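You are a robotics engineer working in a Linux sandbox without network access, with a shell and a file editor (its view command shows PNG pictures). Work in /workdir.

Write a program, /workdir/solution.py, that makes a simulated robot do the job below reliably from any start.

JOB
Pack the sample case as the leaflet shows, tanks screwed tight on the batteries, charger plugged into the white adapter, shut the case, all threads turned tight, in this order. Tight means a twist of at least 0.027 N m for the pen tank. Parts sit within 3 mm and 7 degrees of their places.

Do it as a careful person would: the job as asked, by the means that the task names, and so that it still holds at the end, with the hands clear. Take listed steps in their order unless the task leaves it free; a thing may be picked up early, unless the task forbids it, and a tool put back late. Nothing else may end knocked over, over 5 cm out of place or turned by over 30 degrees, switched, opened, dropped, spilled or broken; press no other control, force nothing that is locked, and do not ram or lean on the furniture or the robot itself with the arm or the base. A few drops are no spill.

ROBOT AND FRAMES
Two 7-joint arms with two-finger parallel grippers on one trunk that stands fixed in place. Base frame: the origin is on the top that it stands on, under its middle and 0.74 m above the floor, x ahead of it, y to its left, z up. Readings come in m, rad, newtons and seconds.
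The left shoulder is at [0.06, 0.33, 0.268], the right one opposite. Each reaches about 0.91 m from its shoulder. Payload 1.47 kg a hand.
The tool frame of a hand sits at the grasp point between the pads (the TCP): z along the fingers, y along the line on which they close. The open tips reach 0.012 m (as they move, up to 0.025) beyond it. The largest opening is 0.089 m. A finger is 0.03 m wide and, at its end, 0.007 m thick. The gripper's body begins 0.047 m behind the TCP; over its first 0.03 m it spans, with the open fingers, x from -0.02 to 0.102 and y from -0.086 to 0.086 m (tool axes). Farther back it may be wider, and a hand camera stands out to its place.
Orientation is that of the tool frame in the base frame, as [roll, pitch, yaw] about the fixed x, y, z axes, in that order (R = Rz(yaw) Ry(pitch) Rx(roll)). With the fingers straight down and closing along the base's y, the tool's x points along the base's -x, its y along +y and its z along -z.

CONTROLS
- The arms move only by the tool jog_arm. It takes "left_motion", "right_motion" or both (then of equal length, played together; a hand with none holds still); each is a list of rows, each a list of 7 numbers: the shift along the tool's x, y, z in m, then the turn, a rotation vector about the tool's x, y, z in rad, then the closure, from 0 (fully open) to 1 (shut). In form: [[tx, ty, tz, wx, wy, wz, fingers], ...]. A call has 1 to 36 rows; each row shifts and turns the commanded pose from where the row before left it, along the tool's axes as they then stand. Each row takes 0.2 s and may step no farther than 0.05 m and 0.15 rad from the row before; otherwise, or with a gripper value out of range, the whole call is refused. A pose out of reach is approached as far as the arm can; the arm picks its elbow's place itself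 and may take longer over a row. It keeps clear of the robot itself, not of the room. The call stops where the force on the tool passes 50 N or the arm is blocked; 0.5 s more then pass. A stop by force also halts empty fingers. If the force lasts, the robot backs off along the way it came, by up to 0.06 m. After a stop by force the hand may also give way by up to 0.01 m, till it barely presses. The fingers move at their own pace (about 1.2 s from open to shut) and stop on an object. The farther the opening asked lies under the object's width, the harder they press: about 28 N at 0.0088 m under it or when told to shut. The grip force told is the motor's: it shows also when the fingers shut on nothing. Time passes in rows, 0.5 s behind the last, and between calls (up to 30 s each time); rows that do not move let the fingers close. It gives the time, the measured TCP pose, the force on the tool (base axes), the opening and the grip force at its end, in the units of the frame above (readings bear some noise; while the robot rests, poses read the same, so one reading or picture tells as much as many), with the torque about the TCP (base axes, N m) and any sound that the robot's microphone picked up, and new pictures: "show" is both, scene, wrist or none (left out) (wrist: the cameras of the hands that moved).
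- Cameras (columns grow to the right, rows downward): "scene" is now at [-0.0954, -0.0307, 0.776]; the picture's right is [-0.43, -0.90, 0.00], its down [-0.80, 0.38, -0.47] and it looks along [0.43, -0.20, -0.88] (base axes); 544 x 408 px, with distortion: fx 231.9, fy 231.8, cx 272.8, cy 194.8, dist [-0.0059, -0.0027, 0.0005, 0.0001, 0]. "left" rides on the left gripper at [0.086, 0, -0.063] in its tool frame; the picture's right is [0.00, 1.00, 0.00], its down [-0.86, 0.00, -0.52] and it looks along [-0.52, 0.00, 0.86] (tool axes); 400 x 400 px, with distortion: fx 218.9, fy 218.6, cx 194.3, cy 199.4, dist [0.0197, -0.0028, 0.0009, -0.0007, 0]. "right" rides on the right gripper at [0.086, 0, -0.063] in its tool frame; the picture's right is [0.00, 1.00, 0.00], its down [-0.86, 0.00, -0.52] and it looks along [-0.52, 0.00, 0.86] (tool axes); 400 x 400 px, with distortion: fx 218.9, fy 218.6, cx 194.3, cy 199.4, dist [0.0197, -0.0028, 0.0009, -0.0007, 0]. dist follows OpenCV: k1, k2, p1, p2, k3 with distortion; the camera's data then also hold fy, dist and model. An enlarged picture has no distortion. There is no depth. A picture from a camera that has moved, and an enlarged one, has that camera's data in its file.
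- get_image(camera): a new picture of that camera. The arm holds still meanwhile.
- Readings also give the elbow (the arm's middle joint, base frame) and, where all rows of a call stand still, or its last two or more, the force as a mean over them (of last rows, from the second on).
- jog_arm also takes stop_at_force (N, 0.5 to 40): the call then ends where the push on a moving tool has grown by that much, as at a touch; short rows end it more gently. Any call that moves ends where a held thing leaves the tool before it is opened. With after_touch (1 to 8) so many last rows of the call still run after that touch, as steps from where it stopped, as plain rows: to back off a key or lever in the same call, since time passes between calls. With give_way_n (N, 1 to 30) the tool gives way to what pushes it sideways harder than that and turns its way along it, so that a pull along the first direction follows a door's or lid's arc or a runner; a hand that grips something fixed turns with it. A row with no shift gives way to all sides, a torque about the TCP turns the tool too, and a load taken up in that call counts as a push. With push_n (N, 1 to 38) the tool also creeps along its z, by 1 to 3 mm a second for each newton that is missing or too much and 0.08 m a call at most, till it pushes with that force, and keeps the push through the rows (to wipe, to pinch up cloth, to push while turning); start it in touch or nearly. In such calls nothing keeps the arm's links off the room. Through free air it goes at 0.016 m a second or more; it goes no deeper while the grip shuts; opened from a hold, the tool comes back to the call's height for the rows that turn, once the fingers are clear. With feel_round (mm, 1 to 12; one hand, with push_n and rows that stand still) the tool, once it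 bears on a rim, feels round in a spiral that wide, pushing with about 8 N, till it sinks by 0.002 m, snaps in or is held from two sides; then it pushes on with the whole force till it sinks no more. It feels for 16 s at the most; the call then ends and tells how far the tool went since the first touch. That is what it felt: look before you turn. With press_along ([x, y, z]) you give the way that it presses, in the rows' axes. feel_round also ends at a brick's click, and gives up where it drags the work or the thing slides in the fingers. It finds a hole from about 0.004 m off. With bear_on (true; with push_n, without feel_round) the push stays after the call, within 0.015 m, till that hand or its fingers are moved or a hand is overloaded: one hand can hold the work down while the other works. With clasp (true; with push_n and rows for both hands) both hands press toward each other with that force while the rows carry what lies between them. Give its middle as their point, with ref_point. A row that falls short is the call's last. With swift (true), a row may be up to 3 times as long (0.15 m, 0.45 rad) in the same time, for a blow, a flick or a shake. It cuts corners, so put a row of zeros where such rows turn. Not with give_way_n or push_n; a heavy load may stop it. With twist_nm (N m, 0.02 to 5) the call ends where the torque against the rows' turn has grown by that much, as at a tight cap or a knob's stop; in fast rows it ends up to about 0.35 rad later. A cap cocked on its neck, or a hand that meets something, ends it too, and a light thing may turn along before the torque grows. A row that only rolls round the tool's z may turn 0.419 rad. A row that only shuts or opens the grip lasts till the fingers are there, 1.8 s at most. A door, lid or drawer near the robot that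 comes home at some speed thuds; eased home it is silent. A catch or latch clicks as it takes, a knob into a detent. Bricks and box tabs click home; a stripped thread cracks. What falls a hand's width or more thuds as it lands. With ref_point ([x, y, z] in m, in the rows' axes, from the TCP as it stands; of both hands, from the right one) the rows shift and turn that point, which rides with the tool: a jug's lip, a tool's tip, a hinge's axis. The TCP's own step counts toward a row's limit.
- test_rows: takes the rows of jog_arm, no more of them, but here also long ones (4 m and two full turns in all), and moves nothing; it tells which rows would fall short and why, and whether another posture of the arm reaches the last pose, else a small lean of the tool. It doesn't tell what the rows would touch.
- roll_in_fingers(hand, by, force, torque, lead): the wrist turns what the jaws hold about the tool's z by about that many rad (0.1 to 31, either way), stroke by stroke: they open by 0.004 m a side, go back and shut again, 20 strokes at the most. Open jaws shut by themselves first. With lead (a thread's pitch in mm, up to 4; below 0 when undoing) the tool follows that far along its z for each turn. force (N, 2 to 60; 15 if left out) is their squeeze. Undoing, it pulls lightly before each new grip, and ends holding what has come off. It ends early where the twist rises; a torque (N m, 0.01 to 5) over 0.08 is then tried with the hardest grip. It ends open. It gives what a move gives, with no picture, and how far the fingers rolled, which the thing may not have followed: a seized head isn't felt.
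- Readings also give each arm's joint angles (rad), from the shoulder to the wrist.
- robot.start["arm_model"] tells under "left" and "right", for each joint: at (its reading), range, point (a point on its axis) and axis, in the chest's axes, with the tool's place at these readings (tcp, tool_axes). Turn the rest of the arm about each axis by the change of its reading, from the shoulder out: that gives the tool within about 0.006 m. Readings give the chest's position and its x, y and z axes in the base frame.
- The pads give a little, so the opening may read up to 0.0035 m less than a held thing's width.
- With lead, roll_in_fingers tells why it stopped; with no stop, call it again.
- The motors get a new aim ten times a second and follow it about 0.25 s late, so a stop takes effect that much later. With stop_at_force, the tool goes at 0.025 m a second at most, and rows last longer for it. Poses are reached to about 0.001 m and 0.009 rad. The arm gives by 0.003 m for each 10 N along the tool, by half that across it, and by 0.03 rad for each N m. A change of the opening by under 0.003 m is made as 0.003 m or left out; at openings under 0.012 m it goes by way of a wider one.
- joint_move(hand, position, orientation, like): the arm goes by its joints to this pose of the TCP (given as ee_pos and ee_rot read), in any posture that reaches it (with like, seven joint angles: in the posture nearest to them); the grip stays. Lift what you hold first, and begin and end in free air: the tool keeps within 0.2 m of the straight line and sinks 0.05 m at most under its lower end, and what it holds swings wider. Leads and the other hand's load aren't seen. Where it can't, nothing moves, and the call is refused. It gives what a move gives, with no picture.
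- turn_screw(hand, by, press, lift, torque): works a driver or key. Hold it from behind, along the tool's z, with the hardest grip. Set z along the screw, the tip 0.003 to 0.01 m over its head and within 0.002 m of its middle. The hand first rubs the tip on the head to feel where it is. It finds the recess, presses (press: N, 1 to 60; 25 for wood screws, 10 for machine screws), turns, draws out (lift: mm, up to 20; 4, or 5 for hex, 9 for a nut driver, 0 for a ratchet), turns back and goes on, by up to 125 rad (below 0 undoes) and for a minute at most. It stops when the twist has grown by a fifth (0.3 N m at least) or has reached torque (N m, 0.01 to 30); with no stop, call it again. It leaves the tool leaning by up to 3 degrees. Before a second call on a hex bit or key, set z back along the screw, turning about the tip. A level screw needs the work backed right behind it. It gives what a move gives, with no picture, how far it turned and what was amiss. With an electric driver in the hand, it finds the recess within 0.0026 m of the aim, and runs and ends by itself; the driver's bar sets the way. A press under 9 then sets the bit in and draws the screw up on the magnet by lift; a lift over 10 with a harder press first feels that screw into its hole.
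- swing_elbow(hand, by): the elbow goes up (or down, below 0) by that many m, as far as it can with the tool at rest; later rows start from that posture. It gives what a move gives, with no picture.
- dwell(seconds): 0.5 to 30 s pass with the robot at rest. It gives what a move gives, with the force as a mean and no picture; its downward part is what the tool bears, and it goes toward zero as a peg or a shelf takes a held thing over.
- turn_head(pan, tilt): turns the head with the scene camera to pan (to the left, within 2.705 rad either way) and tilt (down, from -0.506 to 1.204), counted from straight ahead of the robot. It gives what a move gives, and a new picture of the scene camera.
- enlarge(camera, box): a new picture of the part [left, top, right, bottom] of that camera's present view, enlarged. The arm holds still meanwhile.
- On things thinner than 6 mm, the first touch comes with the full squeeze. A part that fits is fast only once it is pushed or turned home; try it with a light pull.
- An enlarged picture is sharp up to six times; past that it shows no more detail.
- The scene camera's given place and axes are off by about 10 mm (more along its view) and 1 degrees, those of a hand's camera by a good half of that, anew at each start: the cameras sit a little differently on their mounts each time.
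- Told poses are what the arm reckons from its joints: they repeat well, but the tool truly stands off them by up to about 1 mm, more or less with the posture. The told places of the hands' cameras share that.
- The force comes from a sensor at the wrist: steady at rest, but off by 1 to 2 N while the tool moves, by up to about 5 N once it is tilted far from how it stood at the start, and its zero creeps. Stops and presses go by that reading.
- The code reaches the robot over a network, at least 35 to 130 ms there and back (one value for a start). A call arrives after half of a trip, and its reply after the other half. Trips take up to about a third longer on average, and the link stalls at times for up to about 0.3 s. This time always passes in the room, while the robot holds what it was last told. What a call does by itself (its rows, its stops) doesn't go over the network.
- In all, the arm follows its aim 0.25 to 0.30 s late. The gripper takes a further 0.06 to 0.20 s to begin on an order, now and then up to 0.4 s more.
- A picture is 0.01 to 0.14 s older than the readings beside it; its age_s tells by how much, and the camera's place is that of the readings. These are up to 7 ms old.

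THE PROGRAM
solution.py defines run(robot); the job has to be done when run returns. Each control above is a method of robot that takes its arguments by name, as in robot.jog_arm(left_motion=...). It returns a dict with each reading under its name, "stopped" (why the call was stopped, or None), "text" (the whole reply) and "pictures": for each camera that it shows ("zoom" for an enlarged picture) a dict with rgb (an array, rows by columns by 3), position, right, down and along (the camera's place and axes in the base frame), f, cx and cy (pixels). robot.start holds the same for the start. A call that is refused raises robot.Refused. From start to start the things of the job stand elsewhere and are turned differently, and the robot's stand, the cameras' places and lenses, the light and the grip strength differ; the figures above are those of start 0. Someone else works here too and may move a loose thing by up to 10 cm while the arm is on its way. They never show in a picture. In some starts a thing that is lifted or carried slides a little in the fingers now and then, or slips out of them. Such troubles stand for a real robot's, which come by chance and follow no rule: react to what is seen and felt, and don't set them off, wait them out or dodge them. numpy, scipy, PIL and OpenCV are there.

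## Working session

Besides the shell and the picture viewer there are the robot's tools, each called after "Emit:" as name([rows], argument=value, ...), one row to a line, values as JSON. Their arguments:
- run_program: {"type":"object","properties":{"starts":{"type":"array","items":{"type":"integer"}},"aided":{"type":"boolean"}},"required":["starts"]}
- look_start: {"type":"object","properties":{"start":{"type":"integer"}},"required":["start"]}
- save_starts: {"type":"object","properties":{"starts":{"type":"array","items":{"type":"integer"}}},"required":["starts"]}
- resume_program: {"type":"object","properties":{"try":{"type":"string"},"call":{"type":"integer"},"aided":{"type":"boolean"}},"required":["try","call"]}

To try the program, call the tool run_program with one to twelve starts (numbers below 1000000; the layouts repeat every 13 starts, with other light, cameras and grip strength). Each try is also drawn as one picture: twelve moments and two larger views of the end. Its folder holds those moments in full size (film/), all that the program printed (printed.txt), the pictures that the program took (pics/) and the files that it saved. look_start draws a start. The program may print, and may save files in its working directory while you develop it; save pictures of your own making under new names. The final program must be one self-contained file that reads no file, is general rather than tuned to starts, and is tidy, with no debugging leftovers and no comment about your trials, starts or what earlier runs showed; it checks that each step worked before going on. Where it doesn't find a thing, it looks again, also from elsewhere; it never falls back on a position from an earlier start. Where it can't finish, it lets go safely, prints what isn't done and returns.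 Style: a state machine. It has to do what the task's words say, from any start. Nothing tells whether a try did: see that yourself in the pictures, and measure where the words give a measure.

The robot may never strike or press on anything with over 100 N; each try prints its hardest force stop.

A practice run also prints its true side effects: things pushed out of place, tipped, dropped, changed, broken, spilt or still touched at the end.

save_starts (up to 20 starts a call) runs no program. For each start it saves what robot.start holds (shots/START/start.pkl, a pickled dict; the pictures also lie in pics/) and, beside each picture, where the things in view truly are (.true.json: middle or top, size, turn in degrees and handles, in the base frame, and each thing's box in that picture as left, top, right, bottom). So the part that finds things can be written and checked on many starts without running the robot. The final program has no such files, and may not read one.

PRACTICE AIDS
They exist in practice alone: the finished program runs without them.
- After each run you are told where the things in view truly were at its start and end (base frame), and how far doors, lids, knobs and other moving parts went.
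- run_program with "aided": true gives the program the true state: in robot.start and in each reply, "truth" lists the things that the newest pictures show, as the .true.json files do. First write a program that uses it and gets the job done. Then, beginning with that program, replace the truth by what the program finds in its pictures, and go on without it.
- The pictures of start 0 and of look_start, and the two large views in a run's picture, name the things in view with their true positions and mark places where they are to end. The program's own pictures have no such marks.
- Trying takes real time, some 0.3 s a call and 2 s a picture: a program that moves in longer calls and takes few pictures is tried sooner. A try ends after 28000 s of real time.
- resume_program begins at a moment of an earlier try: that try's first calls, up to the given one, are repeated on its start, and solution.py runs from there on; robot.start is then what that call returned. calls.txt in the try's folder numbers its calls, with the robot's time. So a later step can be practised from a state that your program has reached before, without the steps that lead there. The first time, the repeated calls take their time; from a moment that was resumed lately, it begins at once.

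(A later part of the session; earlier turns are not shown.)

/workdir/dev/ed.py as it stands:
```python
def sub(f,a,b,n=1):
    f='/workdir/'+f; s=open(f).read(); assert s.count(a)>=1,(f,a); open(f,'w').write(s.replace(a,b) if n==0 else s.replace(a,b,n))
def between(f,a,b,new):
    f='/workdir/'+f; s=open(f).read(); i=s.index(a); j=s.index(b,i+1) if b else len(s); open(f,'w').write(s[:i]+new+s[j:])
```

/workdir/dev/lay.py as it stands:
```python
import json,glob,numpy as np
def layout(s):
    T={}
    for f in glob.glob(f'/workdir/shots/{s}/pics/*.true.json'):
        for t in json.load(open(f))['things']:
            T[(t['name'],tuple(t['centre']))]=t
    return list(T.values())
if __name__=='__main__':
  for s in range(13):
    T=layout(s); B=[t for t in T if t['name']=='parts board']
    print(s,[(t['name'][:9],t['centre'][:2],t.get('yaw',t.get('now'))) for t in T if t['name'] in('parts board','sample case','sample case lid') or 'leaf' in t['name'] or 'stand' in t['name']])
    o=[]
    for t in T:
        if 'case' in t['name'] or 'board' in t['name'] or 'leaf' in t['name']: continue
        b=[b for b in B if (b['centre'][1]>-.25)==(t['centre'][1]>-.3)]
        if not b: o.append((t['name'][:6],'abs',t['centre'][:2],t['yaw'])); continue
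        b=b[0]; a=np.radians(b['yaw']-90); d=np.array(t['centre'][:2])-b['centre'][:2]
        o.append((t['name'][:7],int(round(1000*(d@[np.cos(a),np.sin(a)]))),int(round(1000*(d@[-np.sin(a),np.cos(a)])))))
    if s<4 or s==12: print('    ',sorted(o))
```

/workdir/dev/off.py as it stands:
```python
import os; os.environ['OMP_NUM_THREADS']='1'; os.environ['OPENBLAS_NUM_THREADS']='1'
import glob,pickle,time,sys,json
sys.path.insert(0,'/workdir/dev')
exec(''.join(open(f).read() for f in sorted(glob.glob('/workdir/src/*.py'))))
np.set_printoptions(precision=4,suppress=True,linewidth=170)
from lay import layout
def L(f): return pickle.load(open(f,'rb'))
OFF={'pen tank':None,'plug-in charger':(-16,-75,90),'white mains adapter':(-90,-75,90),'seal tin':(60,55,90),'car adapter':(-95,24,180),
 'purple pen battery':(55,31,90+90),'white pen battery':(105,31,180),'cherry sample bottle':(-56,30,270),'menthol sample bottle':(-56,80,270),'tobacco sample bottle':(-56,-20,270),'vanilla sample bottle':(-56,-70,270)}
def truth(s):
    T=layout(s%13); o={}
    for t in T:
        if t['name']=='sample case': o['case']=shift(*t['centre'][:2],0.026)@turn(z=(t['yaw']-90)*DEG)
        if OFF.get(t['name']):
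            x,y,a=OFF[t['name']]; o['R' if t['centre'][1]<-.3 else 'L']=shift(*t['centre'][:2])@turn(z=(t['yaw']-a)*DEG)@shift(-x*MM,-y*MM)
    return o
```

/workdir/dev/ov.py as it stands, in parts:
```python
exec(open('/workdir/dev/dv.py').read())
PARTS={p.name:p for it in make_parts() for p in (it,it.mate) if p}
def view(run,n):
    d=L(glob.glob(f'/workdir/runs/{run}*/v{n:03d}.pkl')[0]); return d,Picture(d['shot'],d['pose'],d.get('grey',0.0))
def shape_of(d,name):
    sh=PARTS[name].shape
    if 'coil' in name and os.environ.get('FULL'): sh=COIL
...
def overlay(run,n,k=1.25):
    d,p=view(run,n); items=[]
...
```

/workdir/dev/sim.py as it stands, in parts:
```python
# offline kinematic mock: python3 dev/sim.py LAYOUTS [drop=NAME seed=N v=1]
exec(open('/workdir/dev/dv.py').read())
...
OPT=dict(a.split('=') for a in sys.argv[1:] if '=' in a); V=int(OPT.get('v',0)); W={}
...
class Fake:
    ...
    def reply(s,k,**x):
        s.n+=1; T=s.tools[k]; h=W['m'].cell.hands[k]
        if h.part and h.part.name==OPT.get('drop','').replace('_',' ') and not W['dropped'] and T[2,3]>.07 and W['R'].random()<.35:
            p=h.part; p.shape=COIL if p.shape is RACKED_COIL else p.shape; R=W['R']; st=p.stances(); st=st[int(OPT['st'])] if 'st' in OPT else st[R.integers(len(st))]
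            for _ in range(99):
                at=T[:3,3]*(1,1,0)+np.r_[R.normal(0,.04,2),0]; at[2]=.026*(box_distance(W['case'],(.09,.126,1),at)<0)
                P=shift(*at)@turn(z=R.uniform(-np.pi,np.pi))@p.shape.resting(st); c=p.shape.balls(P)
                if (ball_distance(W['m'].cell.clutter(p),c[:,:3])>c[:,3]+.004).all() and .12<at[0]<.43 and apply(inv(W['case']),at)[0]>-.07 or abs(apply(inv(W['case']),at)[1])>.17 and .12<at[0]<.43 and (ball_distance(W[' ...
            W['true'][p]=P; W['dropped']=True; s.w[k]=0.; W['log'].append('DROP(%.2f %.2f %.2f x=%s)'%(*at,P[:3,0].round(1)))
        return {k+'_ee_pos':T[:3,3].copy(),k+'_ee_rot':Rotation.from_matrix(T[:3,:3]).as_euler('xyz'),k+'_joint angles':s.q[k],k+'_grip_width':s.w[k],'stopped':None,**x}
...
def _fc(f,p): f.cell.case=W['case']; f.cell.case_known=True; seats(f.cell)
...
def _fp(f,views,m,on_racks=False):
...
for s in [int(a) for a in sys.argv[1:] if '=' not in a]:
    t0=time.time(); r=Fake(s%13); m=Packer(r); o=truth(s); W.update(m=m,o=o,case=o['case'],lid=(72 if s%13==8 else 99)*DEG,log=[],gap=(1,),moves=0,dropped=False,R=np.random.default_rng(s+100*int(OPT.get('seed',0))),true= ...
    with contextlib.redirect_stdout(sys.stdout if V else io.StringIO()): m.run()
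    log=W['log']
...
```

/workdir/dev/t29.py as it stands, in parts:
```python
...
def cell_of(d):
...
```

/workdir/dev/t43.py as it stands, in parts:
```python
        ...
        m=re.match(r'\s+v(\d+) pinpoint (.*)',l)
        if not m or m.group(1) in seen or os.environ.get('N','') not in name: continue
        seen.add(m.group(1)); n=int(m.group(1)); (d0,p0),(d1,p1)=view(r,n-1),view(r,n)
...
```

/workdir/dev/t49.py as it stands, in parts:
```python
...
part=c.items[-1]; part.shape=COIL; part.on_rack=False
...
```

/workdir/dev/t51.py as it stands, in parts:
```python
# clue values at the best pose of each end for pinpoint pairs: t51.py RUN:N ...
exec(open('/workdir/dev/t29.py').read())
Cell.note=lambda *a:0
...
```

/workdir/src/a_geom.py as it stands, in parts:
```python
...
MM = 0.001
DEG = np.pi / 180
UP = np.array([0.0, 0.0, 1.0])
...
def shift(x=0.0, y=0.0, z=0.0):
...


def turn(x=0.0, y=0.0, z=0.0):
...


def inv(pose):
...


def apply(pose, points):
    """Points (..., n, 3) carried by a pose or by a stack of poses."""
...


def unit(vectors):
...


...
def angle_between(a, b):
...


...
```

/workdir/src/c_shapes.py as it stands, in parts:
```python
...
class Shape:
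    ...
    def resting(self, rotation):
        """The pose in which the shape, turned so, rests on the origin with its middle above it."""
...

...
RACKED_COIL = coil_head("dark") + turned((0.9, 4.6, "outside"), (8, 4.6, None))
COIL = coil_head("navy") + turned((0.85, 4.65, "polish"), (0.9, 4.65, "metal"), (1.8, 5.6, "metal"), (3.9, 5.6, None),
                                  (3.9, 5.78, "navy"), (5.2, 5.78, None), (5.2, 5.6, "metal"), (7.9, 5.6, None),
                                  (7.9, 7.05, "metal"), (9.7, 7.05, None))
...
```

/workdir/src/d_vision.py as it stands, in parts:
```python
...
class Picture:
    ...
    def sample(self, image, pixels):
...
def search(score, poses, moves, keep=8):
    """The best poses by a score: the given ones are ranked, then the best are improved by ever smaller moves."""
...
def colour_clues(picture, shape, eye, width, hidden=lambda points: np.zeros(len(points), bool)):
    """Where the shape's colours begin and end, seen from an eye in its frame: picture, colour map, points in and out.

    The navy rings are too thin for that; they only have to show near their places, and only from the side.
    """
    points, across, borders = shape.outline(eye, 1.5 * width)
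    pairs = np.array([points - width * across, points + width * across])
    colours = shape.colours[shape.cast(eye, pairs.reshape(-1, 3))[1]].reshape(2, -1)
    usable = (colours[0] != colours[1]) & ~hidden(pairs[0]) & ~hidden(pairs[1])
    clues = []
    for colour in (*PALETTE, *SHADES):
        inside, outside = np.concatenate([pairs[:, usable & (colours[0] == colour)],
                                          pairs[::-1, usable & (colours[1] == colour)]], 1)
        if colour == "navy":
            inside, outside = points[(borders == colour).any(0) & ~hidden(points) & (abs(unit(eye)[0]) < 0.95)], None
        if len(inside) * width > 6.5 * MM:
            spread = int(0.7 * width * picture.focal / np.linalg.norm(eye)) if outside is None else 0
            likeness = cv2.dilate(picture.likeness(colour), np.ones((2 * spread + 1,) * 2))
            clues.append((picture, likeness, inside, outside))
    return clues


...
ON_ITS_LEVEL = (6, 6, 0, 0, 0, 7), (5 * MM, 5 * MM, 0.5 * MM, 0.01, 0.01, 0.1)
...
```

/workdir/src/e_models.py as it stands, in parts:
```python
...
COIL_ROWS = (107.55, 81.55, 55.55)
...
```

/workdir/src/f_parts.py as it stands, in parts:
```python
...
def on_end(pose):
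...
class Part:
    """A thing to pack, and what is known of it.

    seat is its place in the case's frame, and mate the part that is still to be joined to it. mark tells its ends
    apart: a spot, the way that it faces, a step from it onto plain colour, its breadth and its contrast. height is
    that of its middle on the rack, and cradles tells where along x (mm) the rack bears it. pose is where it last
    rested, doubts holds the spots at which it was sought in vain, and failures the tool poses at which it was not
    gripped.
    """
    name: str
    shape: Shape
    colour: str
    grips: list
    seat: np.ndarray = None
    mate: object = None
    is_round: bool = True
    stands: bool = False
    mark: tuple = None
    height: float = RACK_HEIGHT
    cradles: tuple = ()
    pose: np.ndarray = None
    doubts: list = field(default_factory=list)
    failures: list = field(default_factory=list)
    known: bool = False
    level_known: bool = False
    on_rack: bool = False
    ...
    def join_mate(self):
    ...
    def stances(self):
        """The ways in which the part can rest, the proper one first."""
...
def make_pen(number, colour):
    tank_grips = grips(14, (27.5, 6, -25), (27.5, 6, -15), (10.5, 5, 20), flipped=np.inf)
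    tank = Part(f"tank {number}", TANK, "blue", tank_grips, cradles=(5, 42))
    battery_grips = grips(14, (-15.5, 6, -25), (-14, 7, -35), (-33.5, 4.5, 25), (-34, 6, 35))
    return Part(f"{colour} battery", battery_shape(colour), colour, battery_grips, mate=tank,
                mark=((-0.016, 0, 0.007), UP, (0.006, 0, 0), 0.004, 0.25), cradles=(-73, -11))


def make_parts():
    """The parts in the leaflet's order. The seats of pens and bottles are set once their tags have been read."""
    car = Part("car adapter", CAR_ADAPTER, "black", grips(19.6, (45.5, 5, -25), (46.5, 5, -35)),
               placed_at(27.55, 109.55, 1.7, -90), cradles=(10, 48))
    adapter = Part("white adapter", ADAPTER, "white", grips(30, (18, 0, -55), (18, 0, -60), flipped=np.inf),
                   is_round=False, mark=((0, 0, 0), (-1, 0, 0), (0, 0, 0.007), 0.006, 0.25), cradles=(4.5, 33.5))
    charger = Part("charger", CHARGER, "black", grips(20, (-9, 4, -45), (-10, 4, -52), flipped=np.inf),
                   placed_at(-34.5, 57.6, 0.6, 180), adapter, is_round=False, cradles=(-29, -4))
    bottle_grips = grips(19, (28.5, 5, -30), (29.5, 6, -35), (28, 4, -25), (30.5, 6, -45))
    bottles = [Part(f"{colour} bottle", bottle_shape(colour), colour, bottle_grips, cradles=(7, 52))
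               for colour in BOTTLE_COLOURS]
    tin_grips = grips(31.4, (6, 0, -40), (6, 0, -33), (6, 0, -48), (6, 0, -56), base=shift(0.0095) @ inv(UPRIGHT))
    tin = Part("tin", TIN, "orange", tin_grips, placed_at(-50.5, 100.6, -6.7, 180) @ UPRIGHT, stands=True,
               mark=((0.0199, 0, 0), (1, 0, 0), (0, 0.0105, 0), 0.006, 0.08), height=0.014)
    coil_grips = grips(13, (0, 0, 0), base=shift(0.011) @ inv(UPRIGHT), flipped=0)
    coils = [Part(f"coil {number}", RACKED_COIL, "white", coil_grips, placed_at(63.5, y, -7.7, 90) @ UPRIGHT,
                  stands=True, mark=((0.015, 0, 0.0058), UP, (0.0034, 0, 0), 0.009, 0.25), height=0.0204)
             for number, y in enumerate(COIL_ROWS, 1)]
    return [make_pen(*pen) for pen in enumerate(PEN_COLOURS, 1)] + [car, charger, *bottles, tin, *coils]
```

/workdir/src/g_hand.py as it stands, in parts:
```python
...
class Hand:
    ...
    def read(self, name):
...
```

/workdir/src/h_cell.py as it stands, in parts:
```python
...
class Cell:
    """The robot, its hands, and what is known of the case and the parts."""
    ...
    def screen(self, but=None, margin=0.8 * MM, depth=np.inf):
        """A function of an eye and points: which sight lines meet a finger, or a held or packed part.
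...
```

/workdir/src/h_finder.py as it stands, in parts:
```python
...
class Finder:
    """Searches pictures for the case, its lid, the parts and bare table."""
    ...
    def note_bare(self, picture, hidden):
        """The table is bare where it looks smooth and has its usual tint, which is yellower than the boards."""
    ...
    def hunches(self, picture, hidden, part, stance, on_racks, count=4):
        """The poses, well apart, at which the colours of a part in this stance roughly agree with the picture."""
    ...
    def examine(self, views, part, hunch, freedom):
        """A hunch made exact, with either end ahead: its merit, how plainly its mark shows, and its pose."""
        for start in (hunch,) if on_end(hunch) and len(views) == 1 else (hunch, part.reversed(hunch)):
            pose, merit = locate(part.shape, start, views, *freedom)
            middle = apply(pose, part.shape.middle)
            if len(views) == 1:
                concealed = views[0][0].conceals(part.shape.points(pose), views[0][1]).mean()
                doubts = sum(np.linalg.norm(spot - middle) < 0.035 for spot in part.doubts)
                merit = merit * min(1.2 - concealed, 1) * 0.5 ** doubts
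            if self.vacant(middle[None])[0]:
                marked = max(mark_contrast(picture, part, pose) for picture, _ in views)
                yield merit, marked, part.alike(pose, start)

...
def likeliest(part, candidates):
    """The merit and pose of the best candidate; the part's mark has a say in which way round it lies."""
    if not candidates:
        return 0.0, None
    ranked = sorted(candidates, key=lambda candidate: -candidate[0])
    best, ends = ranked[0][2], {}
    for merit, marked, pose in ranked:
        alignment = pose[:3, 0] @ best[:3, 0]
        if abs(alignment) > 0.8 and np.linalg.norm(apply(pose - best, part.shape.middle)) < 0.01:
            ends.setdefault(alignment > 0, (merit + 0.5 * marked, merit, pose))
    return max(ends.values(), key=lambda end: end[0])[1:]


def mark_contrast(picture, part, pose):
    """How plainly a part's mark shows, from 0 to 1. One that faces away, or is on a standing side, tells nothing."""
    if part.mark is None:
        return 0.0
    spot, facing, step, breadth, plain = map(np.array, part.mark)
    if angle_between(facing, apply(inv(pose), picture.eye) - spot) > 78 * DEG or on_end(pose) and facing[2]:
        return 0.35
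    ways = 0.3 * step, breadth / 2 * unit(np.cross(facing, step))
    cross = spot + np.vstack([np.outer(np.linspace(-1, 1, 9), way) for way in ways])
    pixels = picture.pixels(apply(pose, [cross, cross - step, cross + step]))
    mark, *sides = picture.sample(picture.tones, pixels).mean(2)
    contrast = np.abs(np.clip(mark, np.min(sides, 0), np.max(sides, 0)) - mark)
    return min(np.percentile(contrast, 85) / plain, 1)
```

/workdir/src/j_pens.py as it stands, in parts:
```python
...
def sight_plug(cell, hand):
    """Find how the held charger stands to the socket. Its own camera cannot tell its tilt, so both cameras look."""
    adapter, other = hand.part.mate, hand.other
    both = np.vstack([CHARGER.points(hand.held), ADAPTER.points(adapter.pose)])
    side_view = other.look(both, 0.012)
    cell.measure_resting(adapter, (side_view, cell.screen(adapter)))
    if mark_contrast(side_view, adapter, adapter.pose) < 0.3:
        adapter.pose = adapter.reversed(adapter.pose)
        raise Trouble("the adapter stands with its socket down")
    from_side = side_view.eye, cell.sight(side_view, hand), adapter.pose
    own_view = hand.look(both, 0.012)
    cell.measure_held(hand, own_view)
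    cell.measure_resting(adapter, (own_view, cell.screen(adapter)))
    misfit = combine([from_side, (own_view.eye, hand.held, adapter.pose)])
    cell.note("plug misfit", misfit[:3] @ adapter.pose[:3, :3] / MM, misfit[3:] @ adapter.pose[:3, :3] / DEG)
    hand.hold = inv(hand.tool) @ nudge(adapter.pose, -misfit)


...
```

View /workdir/pics/m1.png

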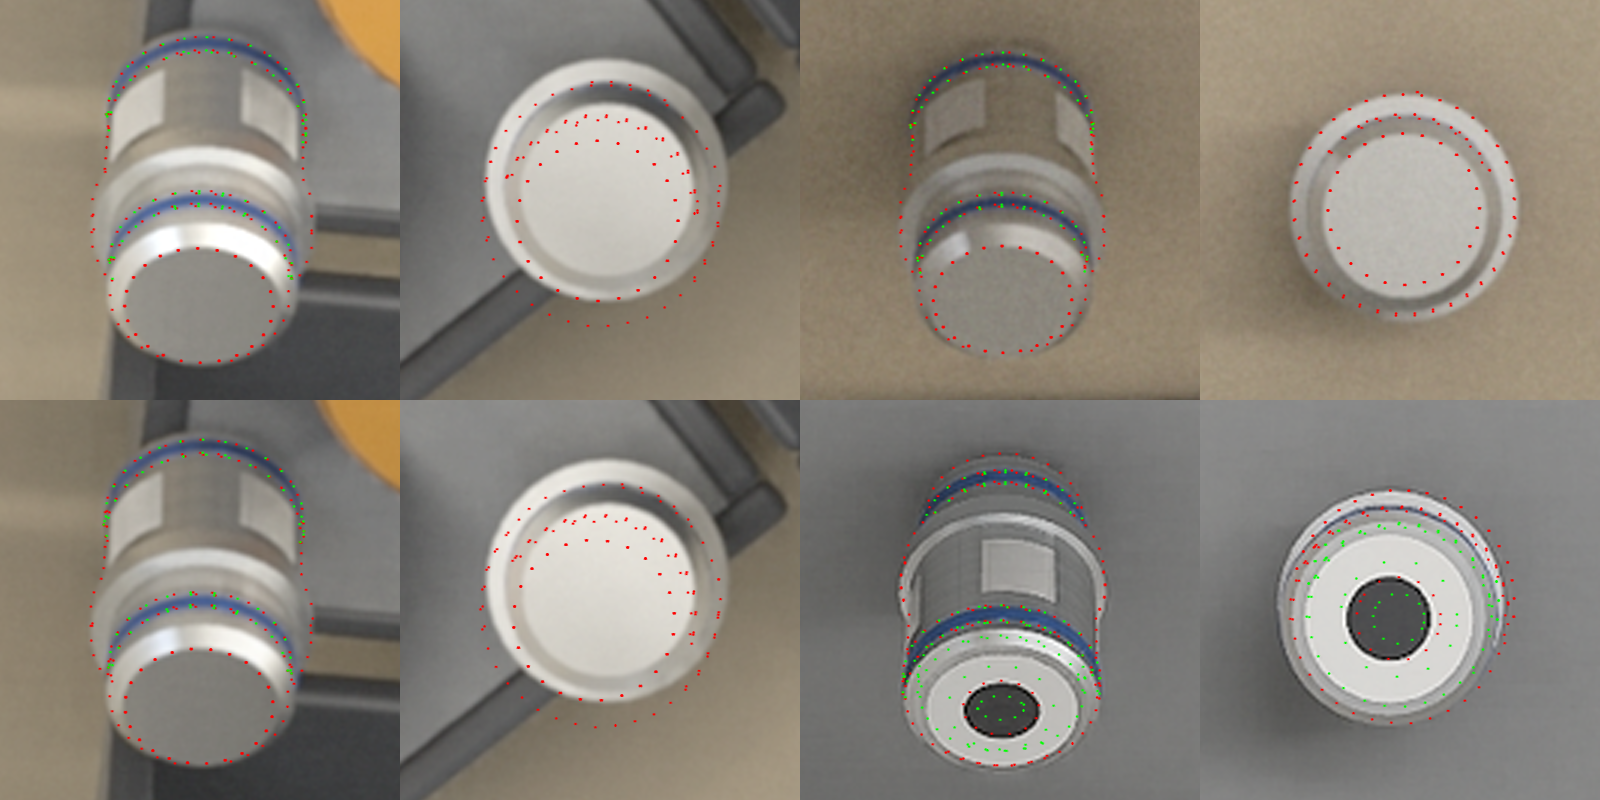

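```bash
cd /workdir && grep -n "mark" src/*.py | cut -c1-150 && python3 - <<'E'
exec(open('dev/ed.py').read())
sub('src/c_shapes.py','''(0.85, 4.65, "polish"), (0.9, 4.65, "metal"), (1.8, 5.6, "metal")''','''(0.85, 4.95, "polish"), (0.9, 4.95, "metal"), (1.6, 5.6, "metal")''')
sub('src/d_vision.py','''    The navy rings are too thin for that; they only have to show near their places, and only from the side.
''','''    The navy rings are too thin for that; they only have to show near their places, and only from the side. The bare
    foot of a coil that stands on its head mirrors the ceiling.
''')
sub('src/d_vision.py','''    usable = (colours[0] != colours[1])''','''    if "polish" in shape.colours and unit(eye)[0] < -0.95:
        colours[colours != "outside"] = "white"
    usable = (colours[0] != colours[1])''')
between('src/h_finder.py','def mark_contrast(',None,'''def mark_contrast(pictures, mark, pose):
    """How plainly a part's mark shows, from 0 to 1. One that faces away, or is on a standing side, tells nothing."""
    spot, facing, step, breadth, plain = map(np.array, mark)
    ways = 0.3 * step, breadth / 2 * unit(np.cross(facing, step))
    cross, contrasts = spot + np.vstack([np.outer(np.linspace(-1, 1, 9), way) for way in ways]), []
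    for picture in pictures:
        if angle_between(facing, apply(inv(pose), picture.eye) - spot) < 78 * DEG and not (on_end(pose) and facing[2]):
            pixels = picture.pixels(apply(pose, [cross, cross - step, cross + step]))
            middle, *sides = picture.sample(picture.tones, pixels).mean(2)
            contrasts.append(np.percentile(np.abs(np.clip(middle, np.min(sides, 0), np.max(sides, 0)) - middle), 85))
    return min(max(contrasts) / plain, 1) if contrasts else 0.35


''')
sub('src/h_finder.py','marked = max(mark_contrast(picture, part, pose) for picture, _ in views)','marked = sum(mark_contrast([picture for picture, _ in views], mark, pose) for mark in part.marks)')
sub('src/h_finder.py',"how plainly its mark shows","how plainly its marks show")
sub('src/h_finder.py',"the part's mark has a say","the part's marks have a say")
sub('src/j_pens.py','mark_contrast(side_view, adapter, adapter.pose)','mark_contrast([side_view], adapter.marks[0], adapter.pose)')
sub('src/f_parts.py','    mark: tuple = None','    marks: list = ()')
sub('src/f_parts.py','''mark tells its ends
    apart: a spot, the way that it faces, a step from it onto plain colour, its breadth and its contrast. height is
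''','''marks tell its ends
    apart: each a spot, the way that it faces, a step from it onto plain colour, its breadth and its contrast. height is
''')
sub('src/f_parts.py','mark=((-0.016, 0, 0.007), UP, (0.006, 0, 0), 0.004, 0.25)','marks=[((-0.016, 0, 0.007), UP, (0.006, 0, 0), 0.004, 0.25)]')
sub('src/f_parts.py','mark=((0, 0, 0), (-1, 0, 0), (0, 0, 0.007), 0.006, 0.25)','marks=[((0, 0, 0), (-1, 0, 0), (0, 0, 0.007), 0.006, 0.25)]')
sub('src/f_parts.py','mark=((0.0199, 0, 0), (1, 0, 0), (0, 0.0105, 0), 0.006, 0.08)','marks=[((0.0199, 0, 0), (1, 0, 0), (0, 0.0105, 0), 0.006, 0.08)]')
sub('src/f_parts.py','''    coils = [Part(''','''    window = (0.015, 0, 0.0058), UP, (0.0034, 0, 0), 0.009, 0.25
    hole = (0.022, 0, 0), (1, 0, 0), (0, 0.0038, 0), 0.005, 0.4
    coils = [Part(''')
sub('src/f_parts.py','''stands=True, mark=((0.015, 0, 0.0058), UP, (0.0034, 0, 0), 0.009, 0.25), height=0.0204)
             for number, y in enumerate(COIL_ROWS, 1)]''','''stands=True, marks=[window, hole], height=0.0204) for number, y in enumerate(COIL_ROWS, 1)]''')
E
dev/mk.sh; (N=coil python3 dev/t43.py 036,037,044 > /tmp/a.txt 2>&1 & N=coil python3 dev/t43.py 038,040 > /tmp/b.txt 2>&1; wait); cat /tmp/a.txt /tmp/b.txt | sort > /tmp/pp_coil_new.txt; cut -c1-140 /tmp/pp_coil_new.txt | cut -c1-3,10-
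```

```text
src/f_parts.py:47:    seat is its place in the case's frame, and mate the part that is still to be joined to it. mark tells its ends
src/f_parts.py:61:    mark: tuple = None
src/f_parts.py:130:                mark=((-0.016, 0, 0.007), UP, (0.006, 0, 0), 0.004, 0.25), cradles=(-73, -11))
src/f_parts.py:138:                   is_round=False, mark=((0, 0, 0), (-1, 0, 0), (0, 0, 0.007), 0.006, 0.25), cradles=(4.5, 33.5))
src/f_parts.py:146:               mark=((0.0199, 0, 0), (1, 0, 0), (0, 0.0105, 0), 0.006, 0.08), height=0.014)
src/f_parts.py:149:                  stands=True, mark=((0.015, 0, 0.0058), UP, (0.0034, 0, 0), 0.009, 0.25), height=0.0204)
src/h_finder.py:197:        """A hunch made exact, with either end ahead: its merit, how plainly its mark shows, and its pose."""
src/h_finder.py:206:                marked = max(mark_contrast(picture, part, pose) for picture, _ in views)
src/h_finder.py:207:                yield merit, marked, part.alike(pose, start)
src/h_finder.py:243:    """The merit and pose of the best candidate; the part's mark has a say in which way round it lies."""
src/h_finder.py:248:    for merit, marked, pose in ranked:
src/h_finder.py:251:            ends.setdefault(alignment > 0, (merit + 0.5 * marked, merit, pose))
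src/h_finder.py:255:def mark_contrast(picture, part, pose):
src/h_finder.py:256:    """How plainly a part's mark shows, from 0 to 1. One that faces away, or is on a standing side, tells nothing."""
src/h_finder.py:257:    if part.mark is None:
src/h_finder.py:259:    spot, facing, step, breadth, plain = map(np.array, part.mark)
src/h_finder.py:265:    mark, *sides = picture.sample(picture.tones, pixels).mean(2)
src/h_finder.py:266:    contrast = np.abs(np.clip(mark, np.min(sides, 0), np.max(sides, 0)) - mark)
src/j_pens.py:166:    if mark_contrast(side_view, adapter, adapter.pose) < 0.3:
03652 109 coil 3 0.64/1.35 0.62/0.58 yaw -34.0 -92 merit 0.64 spare coil [-0.1 -0.2  0.6] tilt 93 vs 92 9s
03652 113 coil 3 0.65/1.35 0.60/0.87 yaw -34.0 -92 merit 0.65 spare coil [-0.3 -0.3  0.5] tilt 93 vs 93 9s
03759 111 coil 3 0.85/1.35 0.75/0.70 yaw 61.0 156 merit 0.85 spare coil [ 0.2  0.3 -0.3] tilt 0 vs 0 9s
03761 190 coil 1 0.75/1.35 0.46/0.14 yaw 81.0 167 merit 0.75 spare coil [-0.2 -0.9 -0.8] tilt 93 vs 93 9s
03761 205 coil 2 0.66/1.93 0.58/0.56 yaw 85.0 -8 merit 0.66 spare coil [-1.1 -0.7 -0.6] tilt 93 vs 97 9s
03761 216 coil 3 0.55/1.35 0.44/0.70 yaw 79.0 -147 merit 0.55 spare coil [ 0.5 -0.4 -1.3] tilt 0 vs 4 9s
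03761 221 coil 3 0.58/1.35 0.43/0.70 yaw 79.0 176 merit 0.58 spare coil [ 0.1  1.5 -0.6] tilt 0 vs 0 9s
03761 231 coil 3 0.10/0.70 0.05/0.40 yaw -109.0 -145 merit 0.10 cherry sample  [-45.2  -3.9  16.5] tilt 90 vs 176 7s
03761 241 coil 3 0.16/0.04 -0.00/0.35 yaw -109.0 -19 merit 0.16 tobacco sample [-52.5  29.1  -0.9] tilt 90 vs 88 6s
03761 251 coil 3 0.58/1.35 0.34/0.70 yaw 79.0 169 merit 0.58 spare coil [ 0.   1.4 -0.5] tilt 0 vs 0 8s
03761 261 coil 3 0.18/1.08 None yaw -109.0 161 merit 0.18 menthol sample [-36.7  18.   -9.3] tilt 90 vs 55 7s
03763 101 coil 1 0.74/1.35 0.49/0.44 yaw 60.0 150 merit 0.74 spare coil [-0.3 -0.   0.3] tilt 93 vs 94 8s
03763 124 coil 3 0.70/2.00 0.54/0.64 yaw 120.0 22 merit 0.70 spare coil [-0.5  0.5  0.4] tilt 93 vs 96 9s
03764 187 coil 1 0.81/1.35 0.62/0.70 yaw -4.0 -173 merit 0.81 spare coil [-0.2  0.1 -0.8] tilt 0 vs 1 8s
03764 201 coil 3 0.68/1.35 0.52/0.80 yaw -65.0 -154 merit 0.68 spare coil [0.4 0.1 0.6] tilt 93 vs 94 9s
03865 150 coil 3 0.66/1.35 0.51/0.44 yaw 164.0 -144 merit 0.66 spare coil [0.3 0.7 0.5] tilt 93 vs 94 9s
03865 156 coil 3 0.71/1.35 0.55/0.70 yaw -89.0 -174 merit 0.71 spare coil [ 0.1  0.5 -1.2] tilt 0 vs 1 8s
03865 159 coil 3 0.72/1.35 0.55/0.70 yaw -89.0 180 merit 0.72 spare coil [ 0.4  0.3 -0.6] tilt 0 vs 1 8s
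03865 162 coil 3 0.72/1.35 0.56/0.70 yaw -89.0 173 merit 0.72 spare coil [ 0.2  0.3 -0.6] tilt 0 vs 1 8s
03865 165 coil 3 0.71/1.35 0.54/0.70 yaw -89.0 165 merit 0.71 spare coil [ 0.3  0.2 -0.5] tilt 0 vs 1 8s
03866 104 coil 1 0.83/1.35 0.71/0.70 yaw 67.0 141 merit 0.83 spare coil [ 0.6 -0.1 -0.2] tilt 0 vs 2 8s
03866 125 coil 3 0.11/0.64 None yaw -88.0 -119 merit 0.11 menthol sample [-49.5   3.2  -9.3] tilt 90 vs 4 8s
03866 135 coil 3 0.61/1.62 0.51/0.99 yaw -139.0 29 merit 0.61 spare coil [-0.6 -0.5 -0.6] tilt 93 vs 93 9s
03866 98 coil 1 0.80/1.35 0.70/0.70 yaw 67.0 157 merit 0.80 spare coil [-0.  -0.8 -0.9] tilt 0 vs 1 8s
03867 121 coil 3 0.63/2.00 0.53/1.35 yaw 141.0 48 merit 0.63 spare coil [ 1.  -0.6  0.3] tilt 93 vs 94 8s
03868 131 coil 1 0.58/1.35 0.62/0.65 yaw 8.0 -80 merit 0.58 spare coil [0.  0.5 0.4] tilt 93 vs 90 8s
03868 136 coil 1 0.63/1.35 0.68/0.42 yaw 9.0 -78 merit 0.63 spare coil [-0.   0.1  0.9] tilt 93 vs 91 8s
03868 158 coil 1 0.60/0.70 0.24/0.38 yaw 33.0 -114 merit 0.60 spare coil [ 0.1  0.2 -0.5] tilt 180 vs 179 8s
03868 168 coil 1 0.22/1.35 0.16/0.70 yaw 93.0 10 merit 0.22 spare coil [-13.6  -1.1  -8.4] tilt 0 vs 37 7s
03868 178 coil 1 0.14/0.51 0.00/0.70 yaw -124.0 -1 merit 0.14 cherry sample  [-16.   22.8  -0.9] tilt 90 vs 34 9s
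03869 166 coil 3 0.74/1.35 0.65/0.70 yaw 88.0 109 merit 0.74 spare coil [ 0.4 -0.9 -0. ] tilt 0 vs 3 8s
03870 122 coil 3 0.73/0.70 0.51/0.28 yaw -62.0 -138 merit 0.73 spare coil [0.4 0.1 1.1] tilt 93 vs 94 8s
04078 18 coil 3 0.08/1.26 -0.03/0.70 yaw -157.0 -146 merit 0.08 purple pen bat [ 31.2 -11.8  19.2] tilt 90 vs 24 6s
04078 94 coil 1 0.66/1.35 0.59/1.35 yaw 4.0 92 merit 0.66 spare coil [ 0.5 -0.4  0.2] tilt 93 vs 93 8s
044107 116 coil 2 0.10/1.27 0.30/0.70 yaw -134.0 -7 merit 0.10 spare coil [ -3.5   2.7 -19.7] tilt 180 vs 33 5s
044107 15 coil 2 0.70/0.70 0.33/0.44 yaw -134.0 75 merit 0.70 spare coil [1.6 0.4 0. ] tilt 180 vs 178 8s
044107 26 coil 2 0.68/0.70 0.32/0.43 yaw -134.0 68 merit 0.68 spare coil [1.8 0.2 0.1] tilt 180 vs 177 8s
044107 37 coil 2 0.12/1.35 0.03/0.70 yaw 173.0 6 merit 0.12 white pen batt [ -7.8 -44.4   3.8] tilt 90 vs 26 8s
044107 48 coil 2 0.13/0.22 0.00/0.39 yaw 174.0 79 merit 0.13 car adapter [-17.9   0.3  -8.5] tilt 90 vs 54 6s
044107 72 coil 2 0.10/0.70 0.09/0.38 yaw 173.0 -78 merit 0.10 white pen batt [-12.2   0.4  10. ] tilt 90 vs 175 6s
044107 92 coil 2 0.14/1.04 None yaw 92.0 3 merit 0.14 spare coil [-21.3  -1.4  -5.7] tilt 0 vs 86 7s
```

```bash
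cd /workdir && sed -i "s#glob.glob('/workdir/src/\*.py')#glob.glob('/workdir/'+os.environ.get('SRC','src')+'/*.py')#" dev/off.py && sed -i "s/os.environ.get('N','') not in name/not re.search(os.environ.get('N',''),name)/" dev/t43.py && cat dev/t34.py | head -30; (SRC=old/src_044 N='^(?!coil)' timeout 570 python3 dev/t43.py 037,040 > /tmp/o.txt 2>&1 & N='^(?!coil)' timeout 570 python3 dev/t43.py 037,040 > /tmp/n.txt 2>&1; wait); python3 - <<'E'
o=open('/tmp/o.txt').read().split('\n'); n=open('/tmp/n.txt').read().split('\n')
import re
for a,b in zip(o,n):
    if not a or not b: continue
    f=lambda l: re.sub(r' yaw \S+','',l).rsplit(' ',1)[0]
    ma,mb=[float(re.search(r'merit (\S+)',x).group(1)) for x in(a,b)]
    ha,hb=[re.search(r'(\S*) merit',x).group(1) for x in(a,b)]
    if max(ma,mb)>.3 and (abs(ma-mb)>.06 or abs((float(ha)-float(hb)+180)%360-180)>15): print('O',f(a)[4:]); print('N',f(b)[4:])
print(len(o),len(n))
E
```

```text
exec(open('/workdir/dev/ov.py').read())
ims=[]; run=sys.argv[1]; VS=[int(x) for x in os.environ.get('VS','7,8,9').split(',')]
for s in map(int,sys.argv[2:]):
    Rb.start=L(f'/workdir/shots/{s%13}/start.pkl'); m=Packer(Rb); c=m.cell; f=m.finder; N=[]; Cell.note=lambda self,*a: N.append(a); vs=[]; t0=time.time()
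    for n in VS:
        d,p=view(f'{run}_start{s}',n)
        for k,(tool,op,name,hold) in d['hands'].items():
            c.readings[k+'_ee_pos']=tool[:3,3]; c.readings[k+'_ee_rot']=Rotation.from_matrix(tool[:3,:3]).as_euler('xyz'); c.readings[k+'_grip_width']=op
        if not c.case_known: f.find_case(p)
        h=c.screen(margin=2*MM); f.note_bare(p,h); vs.append((p,h))
    f.find_parts(vs,GOOD_MERIT,os.environ.get('ANY') is None); o=truth(s); out=''; mer={a[1]:a[2] for a in N if a[0]=='find'}
    for p in c.parts:
        if not p.known: out+=' %s:MISSING%s'%(p.name,mer[p.name][:1]); continue
        T=min((o[b]@T for n,(b,T) in BOARD.items() if n==p.name or n[:4]==p.name[:4] and n[:4] in('tank','coil')),key=lambda T:np.linalg.norm(T[:3,3]-p.pose[:3,3]))
        e=np.linalg.norm(apply(T,p.shape.middle)-p.centre)*1e3; a=angle_between(T[:3,0],p.pose[:3,0])/DEG
        out+=' %s %.2f'%(p.name[:2],mer[p.name][0])+('(%.0fmm %.0f°)'%(e,a) if e>4 or a>5 else '')+('/%.2f'%mer[p.name][1] if p.name[:2] in('ca','ch') else '')
    print(s,[a[1:3] for a in N if a[0]=='tags'][0] if os.environ.get('T') else '',out,'%.0fs'%(time.time()-t0),flush=True)
O start58 98 tin 0.87/1.00 0.87/0.35 -67 merit 0.87 seal tin [-0.1  0.1  0.8] tilt 0 vs 1
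N start58 98 tin 0.86/1.00 0.86/0.35 -39 merit 0.86 seal tin [-0.1  0.1  0.7] tilt 0 vs 1
O start64 62 charger 0.31/0.00 0.29/0.00 -0 merit 0.31 car adapter [-42.6 -24.1  11.2] tilt 90 vs 75
N start64 62 charger 0.30/0.00 0.29/0.00 -180 merit 0.30 car adapter [-40.  -23.9   5.8] tilt 90 vs 92
O start64 67 charger 0.34/0.00 0.19/0.00 -104 merit 0.34 seal tin [ 43.8 -98.8  19.4] tilt 0 vs 13
N start64 67 charger 0.27/0.00 0.15/0.00 -105 merit 0.27 seal tin [ 43.9 -98.8  19.4] tilt 0 vs 13
O start64 72 charger 0.45/0.00 None -145 merit 0.45 purple pen bat [15.1 17.6 14.4] tilt 90 vs 126
N start64 72 charger 0.46/0.00 None 147 merit 0.46 purple pen bat [14.4 23.6 14.3] tilt 90 vs 125
37 37
```

```bash
cd /workdir && (VS=7,8,9,10 python3 dev/t34.py 040 69 70 76 77 78 79 > /tmp/a.txt 2>&1 & VS=7,8,9,10 python3 dev/t34.py 040 80 81 84 85 87 99 > /tmp/b.txt 2>&1; wait); cat /tmp/a.txt /tmp/b.txt; cat dev/t49.py; cat > dev/t52.py <<'E'
# search replay on single overviews: t52.py RUN NAME n...
exec(open('/workdir/dev/t29.py').read())
r,name=sys.argv[1],sys.argv[2].replace('_',' '); Cell.note=lambda *a:0
for n in map(int,sys.argv[3:]):
    d,p=view(r,n); c=cell_of(d); c.case_known=True; c.lid_angle=98*DEG; fd=Finder(c); part=next(q for q in c.parts if q.name==name); part.known=False
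    part.shape=COIL if part.shape is RACKED_COIL else part.shape; v=(p,c.screen(margin=2*MM)); out=[]
    for k,st in enumerate(part.stances()):
        out+=[(m,k,apply(T,part.shape.middle)*1e3) for h in fd.hunches(*v,part,part.shape.resting(st),False) for m,_,T in fd.examine([v],part,h,ON_ITS_LEVEL)]
    print(n,[(round(float(m),2),k,x.round().astype(int).tolist()) for m,k,x in sorted(out,key=lambda o:-o[0])[:4]])
E
python3 dev/t52.py 044_start107 coil_2 11 12 13 14 20; python3 dev/t52.py 038_start68 coil_1 149 150 151 152 153 154 155 156 157
```

```text
69   wh 0.85 pu 0.75 ca 0.74/0.65 ch 0.72/0.66 re 0.78 ye 0.90 gr 0.76 br 0.81 ti 0.81 co 0.70 co 0.75 co 0.70 ta 0.79 ta 0.73 wh 0.94 57s
70   wh 0.85 pu 0.82 ca 0.80/0.79 ch 0.87/0.71 re 0.85 ye 0.91 gr 0.85 br 0.84 ti 0.82 co 0.85 co 0.82 co 0.81 ta 0.77 ta 0.75 wh 0.95 53s
76   wh 0.86 pu 0.76 ca 0.80/0.80 ch 0.75/0.71 re 0.80 ye 0.89 gr 0.78 br 0.82 ti 0.82 co 0.86 co 0.86 co 0.79 ta 0.88 ta 0.82 wh 0.96 55s
77   wh 0.85 pu 0.79 ca 0.84/0.84 ch 0.75/0.62 re 0.85 ye 0.92 gr 0.82 br 0.80 ti 0.85 co 0.81 co 0.80 co 0.75 ta 0.89 ta 0.86 wh 0.99 52s
78   wh 0.89 pu 0.77 ca 0.76/0.76 ch 0.75/0.69 re 0.80 ye 0.92 gr 0.75 br 0.81 ti 0.83 co 0.78 co 0.77 co 0.72 ta 0.79 ta 0.78 wh 0.95 52s
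79   wh 0.92 pu 0.90 ca 0.72/0.31 ch 0.69/0.34 re 0.87 ye 0.94 gr 0.84 br 0.88 ti 0.80 co 0.88 co 0.86 co 0.83 ta 0.87 ta 0.82 wh 0.97 54s
80   wh 0.85 pu 0.81 ca 0.78/0.76 ch 0.66/0.41 re 0.86 ye 0.90 gr 0.84 br 0.85 ti 0.81 co 0.85 co 0.83 co 0.81 ta 0.87 ta 0.83 wh 0.98 56s
81   wh 0.85 pu 0.78 ca 0.71/0.67 ch 0.69/0.61 re 0.81 ye 0.89 gr 0.77 br 0.79 ti 0.79 co 0.87 co 0.83 co 0.78 ta 0.80 ta 0.77 wh 0.95 54s
84   wh 0.90 pu 0.84 ca 0.86/0.82 ch 0.90/0.80 re 0.82 ye 0.92 gr 0.79 br 0.80 ti 0.88 co 0.86 co 0.85 co 0.84 ta 0.83 ta 0.79 wh 0.97 54s
85   wh 0.91 pu 0.87 ca 0.71/0.70 ch 0.72/0.64 re 0.86 ye 0.92 gr 0.84 br 0.84 ti 0.77 co 0.76 co 0.73 co 0.71 ta 0.86 ta 0.80 wh 1.00 56s
87   wh 0.78 pu 0.77 ca 0.81/0.80 ch 0.71/0.41 re 0.81 ye 0.93 gr 0.78 br 0.81 ti 0.83 co 0.76 co 0.74 co 0.70 ta 0.84 ta 0.80 wh 0.99 52s
99   wh 0.86 pu 0.78 ca 0.74/0.74 ch 0.74/0.70 re 0.83 ye 0.87 gr 0.83 br 0.80 ti 0.82 co 0.82 co 0.82 co 0.81 ta 0.75 ta 0.74 wh 0.91 53s
# where can a lying coil be taken / pinpointed?  t49.py LAYOUT LID
exec(open('/workdir/dev/why.py').read())
Cell.note=lambda *a:0
s,lid=int(sys.argv[1]),float(sys.argv[2])
m=mock(s); c=m.cell; c.lid_angle=lid*DEG
for p in c.parts: p.on_rack=True; c.racks[p]=p.rack()
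for p in c.items[:-1]:
    if p.mate: p.join_mate()
    p.packed=True
part=c.items[-1]; part.shape=COIL; part.on_rack=False
def can_view(pt,slants):
    for h in m.hands:
        pl=h.planner(FULL_OPENING,other_parked=True)
        for d in (.18,.24,.32):
            for sl in slants:
                for sw in (0,-45,45,-90,90,-135,135):
                    if pl.postures([h.viewing(pt,d,sw*DEG,sl*DEG)],VIEW_MARGIN): return True
    return False
print('case',c.case[:2,3],heading(c.case[:3,0])/DEG)
ys=np.arange(.2,-.5,-.05); print('      ',' '.join('%4.0f'%(y*100) for y in ys))
for x in (.2,.17,.14,.11,.08,.05,.02):
    row=''
    for y in ys:
        pt=np.array([x,y,0.])
        if box_distance(c.case@shift(-.012),(.11,.135,1),pt)<0: row+='   # '; continue
        n=0
        for yaw in (20,110,200,290):
            part.pose=shift(*pt)@turn(z=yaw*DEG)@COIL.resting(np.eye(4))
            n+=any(taking_effort(h,part,g,part.pose)<6 for g,_ in part.spare_grips(part.pose) for h in m.hands)
        row+='   %d '%n
    print('%.2f  '%x,row,flush=True)
11 [(0.16, 2, [202, 115, 15]), (0.12, 0, [113, 358, 19]), (0.1, 2, [103, 374, 15]), (0.09, 2, [95, 275, 15])]
12 [(0.35, 0, [214, -119, 32]), (0.29, 0, [203, -128, 19]), (0.29, 1, [213, -119, 32]), (0.26, 2, [208, -120, 28])]
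13 [(0.34, 1, [214, -119, 32]), (0.34, 0, [215, -119, 32]), (0.21, 2, [222, -116, 28]), (0.13, 0, [203, -240, 32])]
14 [(0.53, 1, [215, -114, 32]), (0.35, 1, [206, -113, 19]), (0.34, 0, [205, -114, 19]), (0.31, 0, [215, -114, 32])]
20 [(0.34, 0, [215, -119, 32]), (0.28, 0, [203, -128, 19]), (0.26, 1, [214, -119, 32]), (0.23, 2, [208, -120, 28])]
149 [(0.13, 0, [202, -316, 32]), (0.13, 0, [221, -150, 32]), (0.1, 2, [181, -302, 28]), (0.07, 2, [367, -264, 28])]
150 [(0.17, 0, [336, -372, 32]), (0.15, 2, [166, -288, 15]), (0.06, 0, [339, -141, 32]), (0.0, 2, [169, -312, 15])]
151 [(0.22, 0, [348, -376, 32]), (0.12, 2, [187, -312, 28]), (0.11, 0, [189, -515, 19]), (0.08, 0, [201, -363, 32])]
152 [(0.24, 2, [198, 52, 15]), (0.11, 0, [416, -31, 19]), (0.11, 1, [497, -146, 19]), (0.02, 2, [210, 44, 15])]
153 [(0.72, 1, [415, -25, 19]), (0.27, 2, [172, -320, 15]), (0.24, 2, [181, -297, 28]), (0.18, 2, [188, -149, 15])]
154 [(0.59, 1, [415, -25, 19]), (0.22, 0, [416, -25, 19]), (0.13, 0, [375, -124, 32]), (0.07, 0, [133, 322, 19])]
155 [(0.21, 2, [205, -530, 15]), (0.19, 2, [206, -529, 15]), (0.17, 0, [210, -544, 19]), (0.14, 2, [200, -534, 15])]
156 [(0.24, 2, [202, 29, 15]), (0.12, 0, [114, 357, 19]), (0.09, 2, [205, 116, 15]), (0.09, 0, [240, 83, 19])]
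157 [(0.38, 1, [420, -27, 19]), (0.23, 0, [422, -27, 19]), (0.23, 0, [422, -27, 19]), (0.22, 2, [414, -26, 15])]
```

```bash
cd /workdir && python3 - <<'E'
s=open('dev/sim.py').read()
s=s.replace("            W['true'][p]=P;","            if 'at' in OPT: at=np.array(eval(OPT['at']),float); at=apply(W['case'],at) if 'rel' in OPT else at; P=shift(*at)@turn(z=R.uniform(-np.pi,np.pi))@p.shape.resting(st)\n            W['true'][p]=P;")
s=s.replace("lid=(72 if s%13==8 else 99)*DEG","lid=(72 if s%13==8 else 99)*DEG")
s=s.replace("    with contextlib.redirect_stdout","""    if 'from' in OPT:
        c=m.cell; _fc(m.finder,0); _fp(m.finder,0,0,True); m.finder.note_bare(); W['lid']=98*DEG; m.surveyed=True
        for it in c.items:
            if it.name==OPT['from'].replace('_',' '): break
            if it.mate: it.mate.on_rack=False; it.join_mate()
            it.packed=True; it.on_rack=False
    with contextlib.redirect_stdout""")
open('dev/sim.py','w').write(s)
E
(for sd in 0 1 2; do python3 dev/sim.py 3 drop=coil_2 from=coil_2 st=1 at=.218,-.115,.026 seed=$sd; done > /tmp/a.txt 2>&1 & python3 dev/sim.py 0 1 2 3 4 5 6 7 8 9 10 11 12 drop=coil_2 from=coil_2 st=1 > /tmp/b.txt 2>&1; wait); cut -c1-260 /tmp/a.txt /tmp/b.txt
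```

```text
3 OK DROP(0.22 -0.12 0.03 x=[ 0. -0. -1.]) pick!the coil 2 slipped out of the left hand coi:- coi:l* down coi:r* down | gap 10 ('pick', 'coil 2') calls 150 moves 84 18s
3 FAIL DROP(0.22 -0.12 0.03 x=[-0.  0. -1.]) pick!the coil 2 slipped out of the left hand coi:- pick!no grip suits the coil 2 coi:- pick!no grip suits the coil 2 coi:- pick!no grip suits the coil 2 pick!no grip suits the coil 2 pick!no grip suits the coil 2 pi
3 FAIL DROP(0.22 -0.12 0.03 x=[-0.  0. -1.]) place!the coil 2 slipped out of the left hand pick!no grip suits the coil 2 coi:- pick!no grip suits the coil 2 coi:- pick!no grip suits the coil 2 pick!no grip suits the coil 2 pick!no grip suits the coil 2 pick!no
0 OK DROP(0.35 0.03 0.00 x=[ 0.  0. -1.]) place!the coil 2 slipped out of the left hand coi:r* down coi:r* down coi:l | gap 18 ('pick', 'coil 2') calls 144 moves 78 9s
1 OK DROP(0.27 -0.06 0.00 x=[ 0. -0. -1.]) place!the coil 2 slipped out of the right hand coi:r* down coi:l* down coi:l | gap 18 ('pick', 'coil 2') calls 142 moves 76 9s
2 OK DROP(0.29 0.18 0.00 x=[-0. -0. -1.]) pick!the coil 2 slipped out of the right hand coi:- coi:r* down coi:r* down | gap 13 ('pick', 'coil 2') calls 141 moves 75 9s
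3 OK DROP(0.19 0.04 0.00 x=[-0.  0. -1.]) pick!the coil 2 slipped out of the left hand coi:- coi:l* down coi:r* down | gap 18 ('pick', 'coil 2') calls 174 moves 98 11s
4 OK DROP(0.24 -0.14 0.03 x=[-0.  0. -1.]) place!the coil 2 slipped out of the right hand coi:r* down coi:r* down coi:l | gap 12 ('pick', 'coil 2') calls 134 moves 65 9s
5 OK DROP(0.37 -0.19 0.00 x=[ 0. -0. -1.]) place!the coil 2 slipped out of the left hand coi:r* down coi:r* down coi:l | gap 16 ('put_down', 'coil 2') calls 143 moves 74 11s
6 OK DROP(0.19 -0.03 0.00 x=[ 0.  0. -1.]) place!the coil 2 slipped out of the right hand coi:l* down coi:r* down coi:l | gap 9 ('pick', 'coil 2') calls 137 moves 71 10s
7 OK DROP(0.35 -0.17 0.03 x=[-0. -0. -1.]) place!the coil 2 slipped out of the right hand coi:r* down coi:r* down coi:l | gap 16 ('put_down', 'coil 2') calls 136 moves 67 9s
8 OK DROP(0.23 0.00 0.00 x=[-0.  0. -1.]) pick!the coil 2 slipped out of the left hand coi:- coi:r* down coi:r* down | gap 11 ('pick', 'coil 2') calls 159 moves 83 10s
9 OK DROP(0.25 0.06 0.00 x=[ 0.  0. -1.]) place!the coil 2 slipped out of the right hand coi:r* down coi:r* down coi:l | gap 10 ('pick', 'coil 2') calls 149 moves 83 9s
10 OK DROP(0.32 -0.02 0.00 x=[-0.  0. -1.]) place!the coil 2 slipped out of the left hand coi:r* down coi:r* down coi:l | gap 10 ('pick', 'coil 2') calls 141 moves 75 9s
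11 OK DROP(0.24 0.12 0.00 x=[-0. -0. -1.]) pick!the coil 2 slipped out of the left hand coi:- coi:r* down coi:r* down | gap 18 ('pick', 'coil 2') calls 137 moves 71 9s
12 OK DROP(0.24 0.14 0.00 x=[-0. -0. -1.]) pick!the coil 2 slipped out of the right hand coi:- coi:r* down coi:r* down | gap 18 ('pick', 'coil 2') calls 140 moves 74 8s
```

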